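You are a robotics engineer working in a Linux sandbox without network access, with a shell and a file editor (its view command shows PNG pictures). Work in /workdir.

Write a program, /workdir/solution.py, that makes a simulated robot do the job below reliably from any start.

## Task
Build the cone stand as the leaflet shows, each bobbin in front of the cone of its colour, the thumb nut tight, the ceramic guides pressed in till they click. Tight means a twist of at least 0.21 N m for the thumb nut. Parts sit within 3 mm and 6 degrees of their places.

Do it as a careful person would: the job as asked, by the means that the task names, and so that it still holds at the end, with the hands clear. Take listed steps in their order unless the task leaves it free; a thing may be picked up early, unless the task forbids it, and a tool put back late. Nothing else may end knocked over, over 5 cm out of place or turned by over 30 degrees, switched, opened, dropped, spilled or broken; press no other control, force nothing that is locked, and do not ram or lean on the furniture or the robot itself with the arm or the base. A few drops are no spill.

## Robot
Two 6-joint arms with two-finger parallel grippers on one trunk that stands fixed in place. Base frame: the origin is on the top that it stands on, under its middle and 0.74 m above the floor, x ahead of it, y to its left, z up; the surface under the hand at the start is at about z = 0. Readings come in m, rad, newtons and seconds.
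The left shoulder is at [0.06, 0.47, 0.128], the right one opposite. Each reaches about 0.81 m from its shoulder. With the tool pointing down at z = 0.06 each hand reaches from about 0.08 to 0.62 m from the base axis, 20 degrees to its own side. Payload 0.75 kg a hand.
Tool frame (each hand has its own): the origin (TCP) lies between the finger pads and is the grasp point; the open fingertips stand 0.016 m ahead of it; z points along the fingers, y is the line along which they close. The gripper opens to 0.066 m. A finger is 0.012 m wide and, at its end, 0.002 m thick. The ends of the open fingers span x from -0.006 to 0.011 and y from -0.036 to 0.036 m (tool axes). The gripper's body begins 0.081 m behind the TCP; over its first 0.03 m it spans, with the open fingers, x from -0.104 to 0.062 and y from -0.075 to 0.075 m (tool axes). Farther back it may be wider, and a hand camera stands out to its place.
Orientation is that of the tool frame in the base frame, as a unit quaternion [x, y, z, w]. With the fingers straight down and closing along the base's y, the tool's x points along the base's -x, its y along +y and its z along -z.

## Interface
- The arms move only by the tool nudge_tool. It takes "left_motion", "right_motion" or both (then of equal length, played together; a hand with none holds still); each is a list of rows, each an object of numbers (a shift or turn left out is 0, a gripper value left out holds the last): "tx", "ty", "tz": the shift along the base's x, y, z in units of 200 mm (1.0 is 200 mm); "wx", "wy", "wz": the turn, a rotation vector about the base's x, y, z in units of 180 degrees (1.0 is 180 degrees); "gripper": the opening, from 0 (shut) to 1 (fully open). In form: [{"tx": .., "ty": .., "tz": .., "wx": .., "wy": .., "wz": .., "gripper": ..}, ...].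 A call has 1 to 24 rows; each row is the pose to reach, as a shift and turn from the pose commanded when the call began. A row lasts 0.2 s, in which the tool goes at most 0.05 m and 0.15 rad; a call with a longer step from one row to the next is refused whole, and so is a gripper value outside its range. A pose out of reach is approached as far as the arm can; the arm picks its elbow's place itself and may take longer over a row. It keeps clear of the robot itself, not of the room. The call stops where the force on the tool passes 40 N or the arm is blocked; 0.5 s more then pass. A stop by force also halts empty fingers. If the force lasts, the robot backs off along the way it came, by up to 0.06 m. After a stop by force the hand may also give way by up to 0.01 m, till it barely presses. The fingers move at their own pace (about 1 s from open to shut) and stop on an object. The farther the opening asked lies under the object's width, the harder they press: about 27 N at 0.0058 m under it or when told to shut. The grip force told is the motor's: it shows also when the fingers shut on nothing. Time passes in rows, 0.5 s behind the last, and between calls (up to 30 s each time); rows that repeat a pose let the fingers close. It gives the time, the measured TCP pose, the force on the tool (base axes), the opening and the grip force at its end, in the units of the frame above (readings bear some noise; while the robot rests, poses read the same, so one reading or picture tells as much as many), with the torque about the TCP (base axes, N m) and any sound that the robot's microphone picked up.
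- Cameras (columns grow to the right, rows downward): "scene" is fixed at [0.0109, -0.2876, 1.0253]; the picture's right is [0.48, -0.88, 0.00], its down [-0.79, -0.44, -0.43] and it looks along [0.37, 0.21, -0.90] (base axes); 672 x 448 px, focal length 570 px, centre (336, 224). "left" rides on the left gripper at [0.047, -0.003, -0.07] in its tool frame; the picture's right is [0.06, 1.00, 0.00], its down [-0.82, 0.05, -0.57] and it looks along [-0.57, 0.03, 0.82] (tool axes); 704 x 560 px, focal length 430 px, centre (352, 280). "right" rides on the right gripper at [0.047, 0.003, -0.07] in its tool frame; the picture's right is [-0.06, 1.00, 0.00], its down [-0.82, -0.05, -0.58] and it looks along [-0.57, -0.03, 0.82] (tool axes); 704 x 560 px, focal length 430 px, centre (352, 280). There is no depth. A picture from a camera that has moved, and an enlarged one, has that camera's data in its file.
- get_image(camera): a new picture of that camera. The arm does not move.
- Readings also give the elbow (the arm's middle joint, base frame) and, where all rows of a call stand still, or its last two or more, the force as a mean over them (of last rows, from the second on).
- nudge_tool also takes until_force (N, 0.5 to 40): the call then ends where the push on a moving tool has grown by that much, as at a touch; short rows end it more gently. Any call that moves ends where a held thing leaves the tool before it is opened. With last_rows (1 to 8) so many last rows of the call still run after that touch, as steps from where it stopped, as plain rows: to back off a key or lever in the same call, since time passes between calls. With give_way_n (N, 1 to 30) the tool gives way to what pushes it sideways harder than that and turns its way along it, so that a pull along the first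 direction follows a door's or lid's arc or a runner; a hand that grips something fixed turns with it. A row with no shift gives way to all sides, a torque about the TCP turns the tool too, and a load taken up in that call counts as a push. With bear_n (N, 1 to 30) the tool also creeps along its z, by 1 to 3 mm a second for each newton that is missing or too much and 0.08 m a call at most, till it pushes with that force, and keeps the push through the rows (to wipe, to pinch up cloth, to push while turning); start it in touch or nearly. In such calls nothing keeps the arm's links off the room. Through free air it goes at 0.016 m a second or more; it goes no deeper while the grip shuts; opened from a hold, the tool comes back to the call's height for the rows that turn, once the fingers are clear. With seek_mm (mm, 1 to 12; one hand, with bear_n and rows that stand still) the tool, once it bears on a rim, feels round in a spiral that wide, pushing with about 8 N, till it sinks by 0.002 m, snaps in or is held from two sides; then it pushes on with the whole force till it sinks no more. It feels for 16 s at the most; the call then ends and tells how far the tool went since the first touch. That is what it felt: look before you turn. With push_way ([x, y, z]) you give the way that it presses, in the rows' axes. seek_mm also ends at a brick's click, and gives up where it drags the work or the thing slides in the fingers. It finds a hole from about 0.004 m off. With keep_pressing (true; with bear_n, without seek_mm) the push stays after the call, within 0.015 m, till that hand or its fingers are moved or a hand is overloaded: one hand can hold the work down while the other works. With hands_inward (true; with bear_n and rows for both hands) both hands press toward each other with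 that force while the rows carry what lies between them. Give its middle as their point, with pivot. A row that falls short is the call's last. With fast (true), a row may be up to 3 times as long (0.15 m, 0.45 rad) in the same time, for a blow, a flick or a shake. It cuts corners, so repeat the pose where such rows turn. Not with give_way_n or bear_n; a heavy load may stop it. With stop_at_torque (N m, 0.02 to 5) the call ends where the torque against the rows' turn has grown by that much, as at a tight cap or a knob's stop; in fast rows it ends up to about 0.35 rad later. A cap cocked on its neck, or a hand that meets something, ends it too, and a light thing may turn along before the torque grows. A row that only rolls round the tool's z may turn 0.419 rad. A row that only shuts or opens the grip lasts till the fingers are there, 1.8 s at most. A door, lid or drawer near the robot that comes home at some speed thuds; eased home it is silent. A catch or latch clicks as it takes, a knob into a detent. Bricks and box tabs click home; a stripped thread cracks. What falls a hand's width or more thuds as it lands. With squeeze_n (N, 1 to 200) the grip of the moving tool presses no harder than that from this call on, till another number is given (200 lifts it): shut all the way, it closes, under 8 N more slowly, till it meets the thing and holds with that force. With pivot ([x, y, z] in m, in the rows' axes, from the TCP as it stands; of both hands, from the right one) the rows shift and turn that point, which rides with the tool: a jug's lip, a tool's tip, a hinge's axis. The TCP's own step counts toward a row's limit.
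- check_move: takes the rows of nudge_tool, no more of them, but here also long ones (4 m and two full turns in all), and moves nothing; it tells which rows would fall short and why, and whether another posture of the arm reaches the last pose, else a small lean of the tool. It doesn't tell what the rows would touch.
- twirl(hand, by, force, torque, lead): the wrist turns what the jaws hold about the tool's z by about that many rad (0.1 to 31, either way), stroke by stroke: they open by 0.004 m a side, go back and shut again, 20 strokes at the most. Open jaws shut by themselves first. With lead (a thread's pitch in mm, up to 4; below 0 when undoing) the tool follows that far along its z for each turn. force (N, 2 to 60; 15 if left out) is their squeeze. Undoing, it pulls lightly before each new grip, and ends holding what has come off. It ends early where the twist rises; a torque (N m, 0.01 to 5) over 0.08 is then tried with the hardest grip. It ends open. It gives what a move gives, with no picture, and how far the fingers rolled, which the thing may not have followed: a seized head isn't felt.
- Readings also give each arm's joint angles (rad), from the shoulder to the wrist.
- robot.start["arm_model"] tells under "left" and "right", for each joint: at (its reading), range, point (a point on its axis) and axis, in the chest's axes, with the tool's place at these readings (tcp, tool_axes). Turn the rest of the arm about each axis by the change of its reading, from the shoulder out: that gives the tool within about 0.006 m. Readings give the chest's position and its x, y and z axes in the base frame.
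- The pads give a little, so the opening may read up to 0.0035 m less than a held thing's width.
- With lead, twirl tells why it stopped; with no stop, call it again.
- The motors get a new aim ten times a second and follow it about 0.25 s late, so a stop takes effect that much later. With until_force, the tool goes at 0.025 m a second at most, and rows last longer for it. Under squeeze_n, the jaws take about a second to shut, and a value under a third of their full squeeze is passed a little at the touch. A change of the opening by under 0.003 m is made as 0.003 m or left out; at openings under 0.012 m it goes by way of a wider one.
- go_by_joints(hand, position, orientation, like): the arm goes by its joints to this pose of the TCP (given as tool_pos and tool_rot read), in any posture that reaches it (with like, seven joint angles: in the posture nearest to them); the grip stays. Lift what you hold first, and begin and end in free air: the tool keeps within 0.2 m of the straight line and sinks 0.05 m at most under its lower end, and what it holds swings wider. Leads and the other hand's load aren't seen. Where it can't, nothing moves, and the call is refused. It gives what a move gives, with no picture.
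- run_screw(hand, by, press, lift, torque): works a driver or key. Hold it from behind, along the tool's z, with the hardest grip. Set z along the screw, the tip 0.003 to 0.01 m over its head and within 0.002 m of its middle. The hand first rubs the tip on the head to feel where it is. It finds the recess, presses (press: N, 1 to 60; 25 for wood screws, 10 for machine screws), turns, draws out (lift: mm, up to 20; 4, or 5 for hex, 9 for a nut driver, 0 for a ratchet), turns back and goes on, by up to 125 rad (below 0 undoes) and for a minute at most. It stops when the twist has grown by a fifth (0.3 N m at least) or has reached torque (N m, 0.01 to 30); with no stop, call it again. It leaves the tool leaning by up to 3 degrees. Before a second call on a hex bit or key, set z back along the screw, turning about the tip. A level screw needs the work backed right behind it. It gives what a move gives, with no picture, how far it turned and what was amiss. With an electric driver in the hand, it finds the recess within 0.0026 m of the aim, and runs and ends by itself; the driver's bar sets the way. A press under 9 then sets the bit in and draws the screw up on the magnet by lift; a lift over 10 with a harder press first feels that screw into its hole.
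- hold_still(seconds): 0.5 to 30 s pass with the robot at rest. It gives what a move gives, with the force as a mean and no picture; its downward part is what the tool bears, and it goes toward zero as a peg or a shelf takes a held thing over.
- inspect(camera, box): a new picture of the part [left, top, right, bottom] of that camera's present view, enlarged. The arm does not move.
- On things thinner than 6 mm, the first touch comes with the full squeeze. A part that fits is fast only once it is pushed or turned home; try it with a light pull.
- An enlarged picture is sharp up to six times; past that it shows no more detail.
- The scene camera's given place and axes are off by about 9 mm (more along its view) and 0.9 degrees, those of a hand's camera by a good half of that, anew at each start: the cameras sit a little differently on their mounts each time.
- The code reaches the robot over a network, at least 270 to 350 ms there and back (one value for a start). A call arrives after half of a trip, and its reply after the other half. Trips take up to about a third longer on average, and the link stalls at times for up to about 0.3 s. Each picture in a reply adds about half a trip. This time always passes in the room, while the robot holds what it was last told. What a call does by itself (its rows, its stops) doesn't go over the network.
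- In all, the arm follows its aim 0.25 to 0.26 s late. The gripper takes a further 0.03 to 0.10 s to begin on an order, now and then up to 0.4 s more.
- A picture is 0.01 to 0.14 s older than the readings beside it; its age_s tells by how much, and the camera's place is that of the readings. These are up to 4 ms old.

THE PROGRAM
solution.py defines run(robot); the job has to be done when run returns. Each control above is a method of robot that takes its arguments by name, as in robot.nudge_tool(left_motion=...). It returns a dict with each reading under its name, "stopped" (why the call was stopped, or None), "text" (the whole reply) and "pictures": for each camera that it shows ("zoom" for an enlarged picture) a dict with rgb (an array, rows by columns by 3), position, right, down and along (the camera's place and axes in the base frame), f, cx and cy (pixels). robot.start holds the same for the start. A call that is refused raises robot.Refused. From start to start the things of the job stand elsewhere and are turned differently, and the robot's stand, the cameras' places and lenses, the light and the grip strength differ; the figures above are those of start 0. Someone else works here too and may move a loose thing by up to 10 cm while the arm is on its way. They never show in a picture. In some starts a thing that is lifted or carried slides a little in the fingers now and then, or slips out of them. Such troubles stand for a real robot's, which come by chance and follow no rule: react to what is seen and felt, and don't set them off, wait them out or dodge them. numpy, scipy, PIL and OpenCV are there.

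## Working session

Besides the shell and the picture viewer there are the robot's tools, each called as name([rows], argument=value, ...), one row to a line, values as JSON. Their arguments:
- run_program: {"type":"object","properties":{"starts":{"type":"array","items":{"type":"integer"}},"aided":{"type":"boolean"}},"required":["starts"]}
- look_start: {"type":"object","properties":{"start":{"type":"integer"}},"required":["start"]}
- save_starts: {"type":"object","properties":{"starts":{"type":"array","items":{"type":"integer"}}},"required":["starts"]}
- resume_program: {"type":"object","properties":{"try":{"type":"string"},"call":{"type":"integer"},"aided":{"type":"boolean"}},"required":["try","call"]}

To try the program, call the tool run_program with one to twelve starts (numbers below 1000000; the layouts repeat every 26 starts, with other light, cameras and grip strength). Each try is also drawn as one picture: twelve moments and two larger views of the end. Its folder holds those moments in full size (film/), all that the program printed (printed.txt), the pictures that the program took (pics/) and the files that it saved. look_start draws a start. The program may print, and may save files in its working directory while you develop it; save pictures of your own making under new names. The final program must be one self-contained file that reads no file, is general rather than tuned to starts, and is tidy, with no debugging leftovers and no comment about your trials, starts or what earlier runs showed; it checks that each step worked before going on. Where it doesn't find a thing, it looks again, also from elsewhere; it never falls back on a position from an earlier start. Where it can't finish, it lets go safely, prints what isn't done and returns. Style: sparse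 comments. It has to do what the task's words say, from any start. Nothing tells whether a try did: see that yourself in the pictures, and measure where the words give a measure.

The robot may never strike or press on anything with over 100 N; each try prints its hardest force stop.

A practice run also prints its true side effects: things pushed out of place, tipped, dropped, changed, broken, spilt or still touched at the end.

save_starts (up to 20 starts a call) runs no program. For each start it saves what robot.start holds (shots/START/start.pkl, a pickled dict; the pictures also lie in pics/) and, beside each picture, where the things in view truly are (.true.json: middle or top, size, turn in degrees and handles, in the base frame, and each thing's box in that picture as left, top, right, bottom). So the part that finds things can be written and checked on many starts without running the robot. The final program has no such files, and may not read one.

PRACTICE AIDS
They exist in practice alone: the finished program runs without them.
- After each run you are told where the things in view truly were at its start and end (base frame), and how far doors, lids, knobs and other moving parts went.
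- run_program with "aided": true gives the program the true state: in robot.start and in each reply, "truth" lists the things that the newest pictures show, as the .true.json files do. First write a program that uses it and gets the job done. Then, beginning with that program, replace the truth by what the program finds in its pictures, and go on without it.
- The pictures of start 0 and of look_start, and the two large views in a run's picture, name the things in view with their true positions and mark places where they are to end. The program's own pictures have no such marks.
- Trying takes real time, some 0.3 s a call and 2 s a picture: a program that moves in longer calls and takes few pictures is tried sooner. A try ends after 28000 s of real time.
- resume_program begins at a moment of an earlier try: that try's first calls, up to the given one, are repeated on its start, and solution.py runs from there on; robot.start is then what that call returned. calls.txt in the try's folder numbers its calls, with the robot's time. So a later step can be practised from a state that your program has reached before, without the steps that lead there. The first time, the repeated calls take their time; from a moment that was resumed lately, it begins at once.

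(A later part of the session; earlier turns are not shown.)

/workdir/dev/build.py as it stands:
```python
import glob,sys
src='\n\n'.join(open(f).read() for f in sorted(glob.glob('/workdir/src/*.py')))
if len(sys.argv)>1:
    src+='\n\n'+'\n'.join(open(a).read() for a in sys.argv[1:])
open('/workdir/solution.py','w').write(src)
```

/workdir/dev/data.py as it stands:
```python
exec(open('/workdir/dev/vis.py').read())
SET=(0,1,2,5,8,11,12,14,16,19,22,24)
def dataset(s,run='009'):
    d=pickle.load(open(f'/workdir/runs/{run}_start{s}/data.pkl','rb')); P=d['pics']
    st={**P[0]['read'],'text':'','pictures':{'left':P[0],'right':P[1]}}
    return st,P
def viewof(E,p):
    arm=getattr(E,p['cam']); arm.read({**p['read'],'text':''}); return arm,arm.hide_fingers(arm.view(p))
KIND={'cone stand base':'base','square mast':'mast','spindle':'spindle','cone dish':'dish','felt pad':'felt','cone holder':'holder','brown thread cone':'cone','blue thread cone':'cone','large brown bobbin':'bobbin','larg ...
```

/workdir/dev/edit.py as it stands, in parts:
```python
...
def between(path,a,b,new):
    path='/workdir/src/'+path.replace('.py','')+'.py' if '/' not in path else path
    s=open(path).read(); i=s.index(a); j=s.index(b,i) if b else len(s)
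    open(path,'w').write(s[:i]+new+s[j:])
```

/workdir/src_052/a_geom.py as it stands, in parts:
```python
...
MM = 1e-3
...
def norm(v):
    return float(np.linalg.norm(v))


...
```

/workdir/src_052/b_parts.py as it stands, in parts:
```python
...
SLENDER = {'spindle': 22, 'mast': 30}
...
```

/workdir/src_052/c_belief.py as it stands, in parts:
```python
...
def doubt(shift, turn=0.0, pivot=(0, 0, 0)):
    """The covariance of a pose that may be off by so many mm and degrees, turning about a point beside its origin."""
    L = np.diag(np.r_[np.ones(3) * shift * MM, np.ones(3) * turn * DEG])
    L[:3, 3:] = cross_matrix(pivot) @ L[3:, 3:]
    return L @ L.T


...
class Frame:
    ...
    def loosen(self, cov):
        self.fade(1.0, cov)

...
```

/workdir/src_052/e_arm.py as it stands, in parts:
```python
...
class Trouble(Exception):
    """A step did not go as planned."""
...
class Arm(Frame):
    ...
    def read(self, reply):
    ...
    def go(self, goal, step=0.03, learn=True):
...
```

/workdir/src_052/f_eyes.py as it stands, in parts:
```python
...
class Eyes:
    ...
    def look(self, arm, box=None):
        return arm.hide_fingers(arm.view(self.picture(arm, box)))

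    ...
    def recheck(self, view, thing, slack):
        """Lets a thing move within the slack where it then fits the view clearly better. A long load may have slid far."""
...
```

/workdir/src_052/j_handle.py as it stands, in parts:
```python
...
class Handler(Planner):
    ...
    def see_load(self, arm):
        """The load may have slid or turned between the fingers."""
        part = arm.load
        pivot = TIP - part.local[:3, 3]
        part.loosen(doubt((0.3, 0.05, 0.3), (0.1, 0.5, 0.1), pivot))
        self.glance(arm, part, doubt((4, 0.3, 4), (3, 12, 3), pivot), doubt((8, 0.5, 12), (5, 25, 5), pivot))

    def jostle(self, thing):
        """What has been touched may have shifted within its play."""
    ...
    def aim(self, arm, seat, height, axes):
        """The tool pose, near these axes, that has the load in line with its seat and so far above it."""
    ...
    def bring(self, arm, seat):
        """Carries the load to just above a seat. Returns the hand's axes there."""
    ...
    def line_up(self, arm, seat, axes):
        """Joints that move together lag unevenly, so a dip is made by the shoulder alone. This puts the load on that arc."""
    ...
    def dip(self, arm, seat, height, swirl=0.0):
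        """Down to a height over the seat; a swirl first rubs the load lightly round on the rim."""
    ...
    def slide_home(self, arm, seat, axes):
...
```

View /workdir/v/a.png

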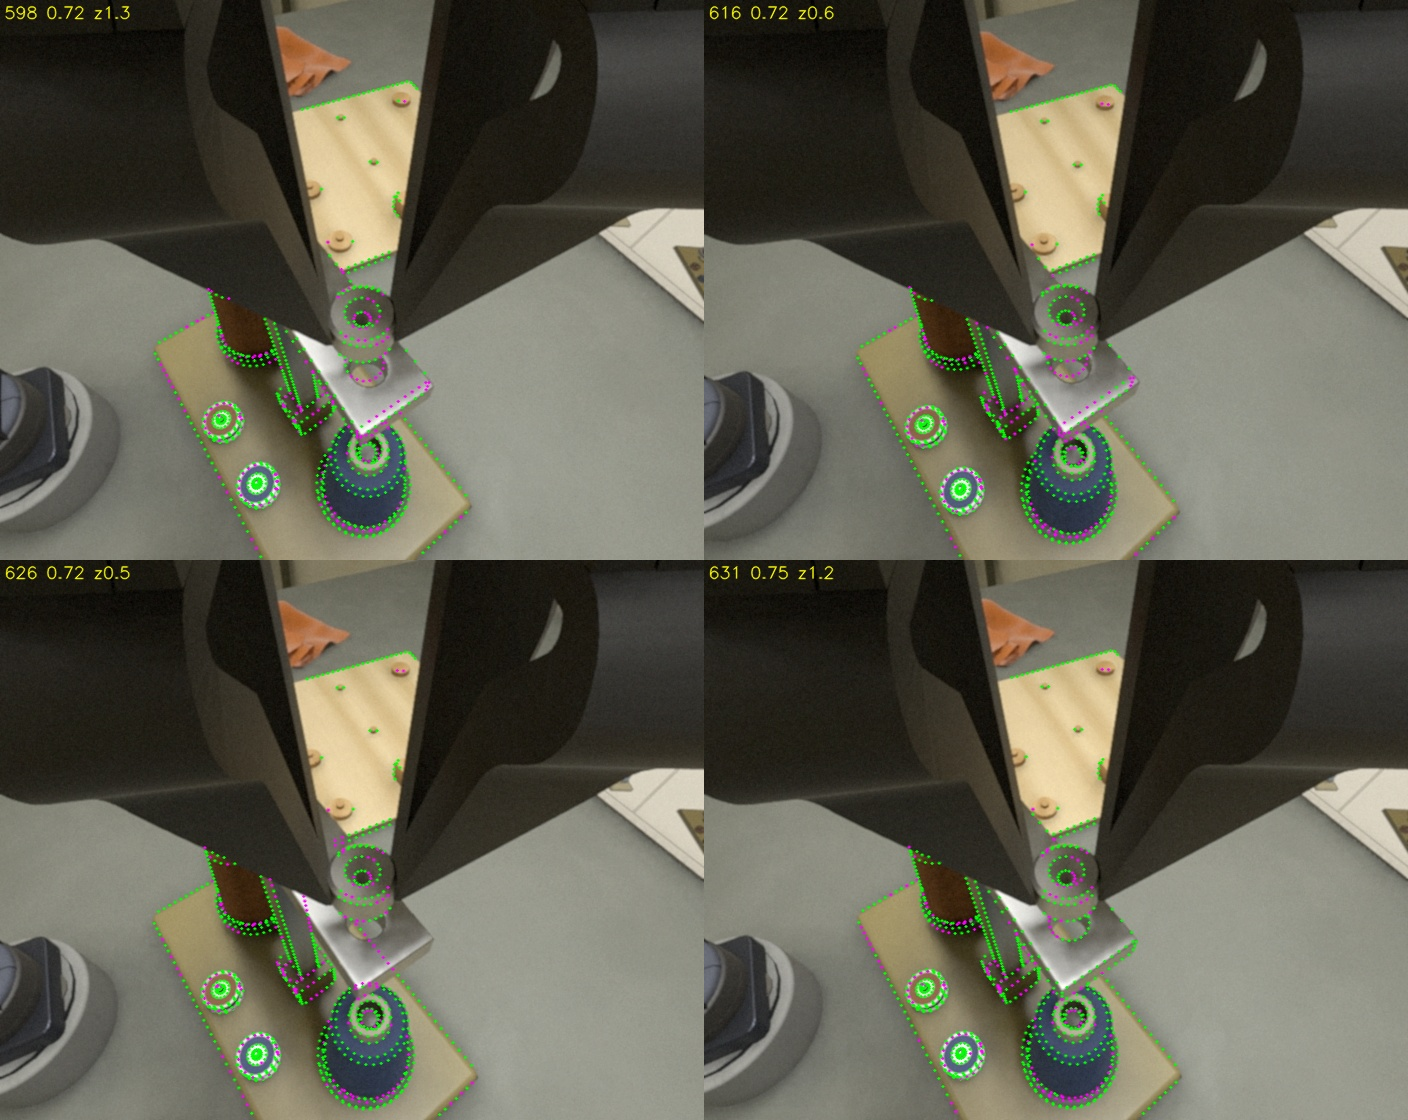

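```bash
cd /workdir; cat > /tmp/e3.py <<'EOF'
exec(open('/workdir/dev/edit.py').read())
between('j_handle','    def mate(self','    def open_width','''    def try_mouth(self, arm, seat, swirl):
        """Dips the load in; deeper where it falls short of the rim or sits in the chamfer."""
        part, height = arm.load, max(seat.entry - 0.007, min(seat.drop, seat.entry - 0.006))
        self.dip(arm, seat, height, swirl)
        short = seat.offset(part)[2] - seat.entry
        if short > 1.2 * MM:
            self.dip(arm, seat, height - short - 4 * MM)
        offset = seat.offset(part)
        if norm(offset[:2]) < 1.8 * MM and 0.5 * MM < seat.entry - offset[2] < 3 * MM:
            self.dip(arm, seat, max(offset[2] - (0.015 if part.kind in SLENDER else 0.008), seat.drop - 3 * MM))
        return seat.offset(part)[2] < seat.entry - 3 * MM

    def mate(self, arm, seat):
        """Feels the load into its seat, with a fresh look at both after each miss."""
        part, axes = arm.load, self.bring(arm, seat)
        arm.go(self.aim(arm, seat, seat.entry + 0.01, axes), 0.008)
        for swirl in (0, 0, 1.2, 0, 2, 1.2, 2.8, 2):
            self.see_load(arm)
            self.line_up(arm, seat, axes)
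            if self.try_mouth(arm, seat, swirl * MM):
                self.see_load(arm)
                if seat.offset(part)[2] < seat.entry - 2.5 * MM and self.slide_home(arm, seat, axes):
                    return
            self.jostle(seat.parent)
            arm.hand.loosen(2 * arm.SLACK)
            arm.go(self.aim(arm, seat, seat.entry + 0.008, axes), 0.008, learn=False)
            if not seat.parent.large:
                self.recheck(self.look(arm), seat.parent, doubt(2, 2))
        raise Trouble(f'the {part.kind} does not go in')

''')
EOF
python3 /tmp/e3.py; cat src/c_belief.py; sed -n 1,134p src/b_parts.py
```

```text
# ---------------------------------------------------------------- what is believed

def doubt(shift, turn=0.0, pivot=(0, 0, 0)):
    """The covariance of a pose that may be off by so many mm and degrees, turning about a point beside its origin."""
    L = np.diag(np.r_[np.ones(3) * shift * MM, np.ones(3) * turn * DEG])
    L[:3, 3:] = cross_matrix(pivot) @ L[3:, 3:]
    return L @ L.T


class Belief:
    """One Kalman filter over the errors of all frames: joints, hands, cameras and things."""

    def __init__(self):
        self.frames, self.P = [], np.zeros((0, 0))

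    def add(self, frame):
        self.frames.append(frame)
        self.P = np.pad(self.P, (0, 6))
        return slice(len(self.P) - 6, len(self.P))

    def factor(self, H):
        """Writes the errors H x as L z with z of unit spread; G z is then the error of all frames."""
        scale = np.tile(np.repeat([1.0, 0.05], 3), len(H) // 6)[:, None]
        PH = self.P @ (H * scale).T
        value, axes = np.linalg.eigh(H * scale @ PH)
        keep = value > (0.01 * MM) ** 2
        size, axes = np.sqrt(value[keep]), axes[:, keep]
        return axes * size / scale, PH @ axes / size

    def update(self, G, z, cov):
        step = G @ z
        for frame in self.frames:
            frame.correct(step[frame.slot])
        self.P -= G @ (np.eye(len(z)) - cov) @ G.T


class Frame:
    """A pose that rides on a parent. Its error is a shift and a turn in the parent's axes."""

    def __init__(self, belief, parent, local, cov):
        self.belief, self.slot = belief, belief.add(self)
        self.reset(parent, local, cov)

    def reset(self, parent, local, cov):
        self.parent, self.local = parent, local.copy()
        self.fade(0.0, cov)

    def fade(self, kept, cov):
        P = self.belief.P
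        P[self.slot] *= kept
        P[:, self.slot] *= kept
        P[self.slot, self.slot] += cov

    def loosen(self, cov):
        self.fade(1.0, cov)

    def tie(self, M):
        """Adds M x to this frame's error."""
        P = self.belief.P
        P[self.slot] += M @ P
        P[:, self.slot] += P @ M.T

    def correct(self, step):
        self.local = shifted(self.local, step)

    @property
    def T(self):
        return self.local if self.parent is None else self.parent.T @ self.local

    def motion(self, point):
        """How a point on this frame moves and turns with the errors of all frames."""
        if self.parent is None:
            M, R = np.zeros((6, len(self.belief.P))), np.eye(3)
        else:
            M, R = self.parent.motion(point), self.parent.T[:3, :3]
        M[:, self.slot] += np.block([[R, cross_matrix(self.T[:3, 3] - point) @ R], [0 * R, R]])
        return M

    def rides_on(self, frame):
        return self is frame or (isinstance(self.parent, Frame) and self.parent.rides_on(frame))


class Thing(Frame):
    def __init__(self, belief, kind):
        super().__init__(belief, None, np.eye(4), doubt(0))
        self.kind, self.shape = kind, SHAPES.get(kind)
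        self.large = kind in ('base', 'left tray', 'right tray')
        self.known = self.fitted = self.sought = False
        self.colour = self.arm = self.home = None
        self.support = 0.0

    def put(self, T, cov, parent=None):
        self.reset(parent, T if parent is None else inv(parent.T) @ T, cov)
        self.known = True

    def at(self, x=0.0, y=0.0, z=0.0):
        return apply(self.T, np.array([x, y, z]) * MM)

    @property
    def axis(self):
        return self.T[:3, 2]

    @property
    def middle(self):
        return apply(self.T, self.shape.centre)
# ---------------------------------------------------------------- the kit, in mm

TRAY_TOP, PLATE_TOP = 9, 14.1
BOSSES, PINS, SOCKET = ((-68, 10), (68, 10)), ((-26, -45), (26, -45)), (0, 10)


def block(x, y, half, top):
    return Box((x - half, y - half, TRAY_TOP), (x + half, y + half, top), 0.7, (1, 0.7, 0.7))


def peg(x, y, radius, top):
    return Lathe([(0, TRAY_TOP, 0), (radius, TRAY_TOP, 0), (radius, top, 0), (0, top, 0)], (x, y, 0))


def base_shape():
    z, y, wall, hole = PLATE_TOP, SOCKET[1], 14.3, 7.3
    boss = [(5.25, z, 0), (15, z, 0.5), (13, 31.5, 0.7), (12.5, 32, 0), (5.85, 32, 0), (5.25, 31.4, 1)]
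    pin = [(0, z, 0), (2.6, z, 0.3), (2.6, 29, 0), (1.7, 30, 0.5), (0, 30, 0)]
    return Shape(Box((-120, -65, 1), (120, 65, z), 4.6, (1, 0, 0.3)),
                 *[Lathe(boss, (*at, 0)) for at in BOSSES], *[Lathe(pin, (*at, 0)) for at in PINS],
                 Box((-wall, y - wall, z), (-hole, y + wall, 42), 0.8), Box((hole, y - wall, z), (wall, y + wall, 42), 0.8),
                 Box((-hole, y - wall, z), (hole, y - hole, 42), 0.8), Box((-hole, y + hole, z), (hole, y + wall, 42), 0.8),
                 marks=[Box((-118.6, -63.6, 0), (118.6, 63.6, 1), 0, (0, 0, 0.5))])


def turned(*profile):
    return Shape(Lathe(profile))


def circle(radius, x, y, z):
    return Lathe([(radius, z, 1), (radius, z, 0)], (x, y, 0))


SHAPES = {
    'base': base_shape(),
    'left tray': Shape(Box((-120, -125, 0), (120, 125, TRAY_TOP), 1), block(0, -90, 13.6, 31), block(80, -90, 13.6, 31),
                       *[peg(x, y, 4, 14) for x, y in ((0, -5), (0, 85), (-78, 48), (-78, 105), (85, -5), (85, 85))],
                       peg(-82, -96, 12, 17), peg(-82, -18, 12, 17)),
    'right tray': Shape(Box((-125, -120, 0), (115, 120, TRAY_TOP), 1), block(75, -70, 16.6, 39),
                        block(0, 25, 9, 18), block(0, 80, 9, 18),
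                        *[Box((-100, y - 5, TRAY_TOP), (-50, y + 5, 17), 0.7) for y in (-35, 35)],
                        peg(0, -30, 2, 14), peg(0, -85, 2, 14), peg(70, 75, 3, 14), peg(70, 5, 7.5, 17)),
    'spindle': turned((0, 0, 0), (4, 0, 0.5), (5, 1, 0.5), (5, 104, 0.7), (4, 105, 1), (0, 105, 0)),
    'dish': turned((5.55, 0, 0.5), (27, 0, 0.5), (29, 2, 1), (29, 11, 1), (26.2, 11, 0.5), (26.2, 4.1, 0.3), (5.55, 4.1, 0.5)),
    'felt': turned((6.4, 0, 0), (23.3, 0, 0), (24, 0.7, 1), (24, 5.3, 1), (23.3, 6, 0.2), (6.4, 6, 0.2), (5.7, 5.3, 1), (5.7, 0.7, 0)),
    'holder': turned((6.2, 0, 0.3), (13.6, 0, 0), (14, 0.4, 1), (9.55, 35.3, 1), (8.8, 36, 0.3), (6.25, 36, 0.2), (5.5, 35.25, 1),
                     (5.5, 0.7, 0.7)),
    'cone': turned((14, 0, 0), (23, 0, 0), (25.2, 1.6, 0.5), (18.4, 69.8, 0.4), (16, 73, 0.3), (10.05, 73, 1), (9.05, 82, 1),
                   (6.3, 82, 1)),
    'bobbin': turned((3.05, 0, 0), (13, 0, 0.6), (13, 1.1, 0.4), (12.2, 1.1, 0.6), (12.2, 9.85, 0), (13, 9.85, 0.7), (13, 11, 0.7),
                     (11.7, 11, 1), (6, 11, 1), (3.05, 11, 0.7)),
    'mast': Shape(Box((-7, -7, 0), (7, 7, 200), 0.3, (1, 1, 1)), Box((-5, -5, 200), (5, 5, 207.4), 0.1, (1, 1, 0.5)),
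                  Lathe([(0, 207.4, 0), (3.9, 207.4, 0), (3.9, 223.2, 0.3), (2.95, 224.2, 1), (0, 224.2, 0)])),
    'guide arm': Shape(Box((-82, -12, 0), (82, 12, 9), 0.4, (1, 1, 1)),
                       marks=[circle(5.35, -68, 0, 9), circle(5.35, 68, 0, 9), Box((-5.7, -5.7, 9), (5.7, 5.7, 9), 0, (1, 1, 1))]),
    'washer': turned((5, 0, 0), (11.6, 0, 0), (12, 0.4, 1), (12, 3.6, 1), (11.6, 4, 0.5), (4.95, 4, 0.5), (4.5, 3.55, 1), (4.5, 0.4, 0)),
    'nut': turned((4.3, 0, 0), (10, 0, 0.5), (10, 6.4, 0), (15.9, 7, 1), (15.9, 17.6, 1), (15.3, 18.2, 0.3), (5, 18.2, 0.3), (4.3, 17.5, 1)),
    'guide': turned((2, 0, 0.5), (3.9, 0, 0.5), (4.65, 0.7, 1), (4.65, 7, 0.3), (8, 7, 1), (8, 15, 1), (7, 16, 0.4), (4, 16, 0.5),
                    (1.95, 13.1, 0.5)),
}

# Where each part belongs on its tray: kind, x, y, height of its foot, turn in degrees.
TRAYS = {
    'left tray': [('spindle', 0, -90, 9, 0), ('spindle', 80, -90, 9, 0), ('dish', 0, -5, 9, 0), ('dish', 0, 85, 9, 0),
                  ('felt', -82, -96, 17, 0), ('felt', -82, -18, 17, 0), ('holder', -78, 48, 9, 0),
                  ('holder', -78, 105, 9, 0), ('cone', 85, -5, 9, 0), ('cone', 85, 85, 9, 0)],
    'right tray': [('bobbin', 0, -30, 9, 0), ('bobbin', 0, -85, 9, 0), ('mast', 75, -70, 9, 0), ('guide arm', -75, 0, 17, 90),
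                   ('washer', 70, 5, 17, 0), ('nut', 70, 75, 9, 0), ('guide', 0, 25, 11, 0), ('guide', 0, 80, 11, 0)],
}

# Log colours beside the trays' wood: brightness, red less green, blue less green.
WOOD = np.array([5.1, 0.13, -0.31])
THREAD = {'brown': (-1.09, 0.35, -0.33), 'blue': (-1.12, -0.33, 0.61)}
COLOURS = {
    'base': {'olive': (-0.25, -0.02, -0.1)}, 'left tray': {'wood': (0, 0, 0)}, 'right tray': {'wood': (0, 0, 0)},
    'spindle': {'steel': (-0.45, -0.02, 0.08)}, 'mast': {'steel': (-0.55, -0.08, 0.14)},
    'dish': {'black': (-1.13, -0.09, 0.24)}, 'felt': {'red': (-0.8, 1.04, 0.12)}, 'holder': {'white': (-0.25, -0.04, 0.08)},
    'cone': THREAD, 'bobbin': {'brown': (-0.66, 0.16, -0.07), 'blue': (-0.62, -0.28, 0.47)},
    'guide arm': {'steel': (-0.04, -0.1, 0.22)}, 'washer': {'brass': (-0.77, 0.16, -0.56)},
    'nut': {'black': (-1.18, -0.08, 0.19)}, 'guide': {'white': (0.04, -0.06, 0.17)},
}

# The tilts, in degrees, at which a loose thing can rest.
TILTS = {'holder': (0, 97.1), 'guide': (0, 62, 90, 180), 'cone': (0, 95.5), 'spindle': (0, 90), 'mast': (0, 90),
         'dish': (0, 90, 180), 'nut': (0, 50, 90, 180), 'bobbin': (0, 90)}
# Too slender to stand free: how deep each stands in its block.
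SLENDER = {'spindle': 22, 'mast': 30}
# How far either way to try the heading of a large thing.
HEADINGS = {'base': 90, 'left tray': 30, 'right tray': 30}


# How a part is held: height of the fingertips on it, its width there, and the turn after which it repeats (0: round).
HOLDS = {'bobbin': (5, 26, 0), 'spindle': (62, 10, 0), 'dish': (6.5, 58, 0), 'felt': (3, 48, 0), 'holder': (22, 22.5, 0),
         'cone': (55, 39.8, 0), 'mast': (155, 14, 90), 'guide arm': (4, 24, 180), 'washer': (2, 24, 0), 'nut': (9, 32, 0),
         'guide': (11, 15.8, 0)}
UPTURNED = {'guide': 9, 'nut': 13, 'dish': 4.5}
SQUEEZE = {'felt': 5}
PITCH = 1.25 * MM


def resting(shape, heading, tilt, x, y, level):
    """The pose at which a shape rests on a level with its middle over x, y."""
    R = rot(EZ * heading) @ rot(EY * tilt)
    middle = R @ shape.centre
    return pose((x - middle[0], y - middle[1], level - (shape.skin @ R[2]).min()), R)


# One finger in tool axes, y counted outwards from its tip's inner face.
FINGER_BACK = ((-21, 5.4, -39.4), (-1.4, 0, 16.7), (9.3, 0, 16.7))
FINGER_FRONT = ((9.9, 0.6, 13.7), (19.4, 22.8, -35))
FINGER_OUTLINE = ((-26, 6.7, -53.4), (-1.4, 0, 16.7), (9.3, 0, 16.7), (9.9, 0.6, 13.7), (19.4, 22.8, -35), (19.4, 90, -35), (-26, 160, -53.4))
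TIP = np.array([4, 0, 15]) * MM


def finger_points(points, opening, side):
    return (np.array(points, float) + EY * opening / 2 / MM) * (1, side, 1)


def finger_shape(opening):
    return Shape(marks=[Wire(*finger_points(line, opening, side)) for line in (FINGER_BACK, FINGER_FRONT) for side in (-1, 1)])


BODY_POINTS = np.vstack([Box(low, high).skin(13 * MM) for low, high in (
    ((-38, -75, -111), (38, 75, -81)), ((-108, -28, -165), (-38, 28, -83)),
    ((30, -14, -100), (64, 14, -62)), ((-40, -45, -215), (40, 45, -111)))])
FINGER_POINTS = np.array([(x, y, 16.7 - s) for s in (0, 3, 6, 10, 15, 21, 28, 36, 45, 55, 65, 75, 85)
                          for x in spaced(-1.4 - 0.35 * s, 9.3 + 0.2 * s, 4 + s / 8)
                          for y in spaced(0.096 * s, 2 + 0.42 * s, 4 + s / 8)])


def hand_points(opening):
    """Points on the gripper in tool axes, and the room that each should be given."""
    P = np.vstack([BODY_POINTS] + [finger_points(FINGER_POINTS, opening, side) * MM for side in (-1, 1)])
    return P, np.clip(0.07 * (10 * MM - P[:, 2]), 0, 7 * MM)
```

```bash
cd /workdir; export OMP_NUM_THREADS=1; python3 dev/build.py; python3 -m pyflakes solution.py 2>&1 | head; timeout 500 python3 dev/sim.py n 1 3 2>&1 | tail -8; python3 dev/build.py dev/hook.py
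```

```text
python3.13: No module named pyflakes
3 19s slide304 c0.60 bob15 bob8 spi15 spi23 dis23 dis38 fel15 fel30 hol23 hol30 con23 con30 mas-0 gui8 was8 nut-0 gui15 gui-0
```

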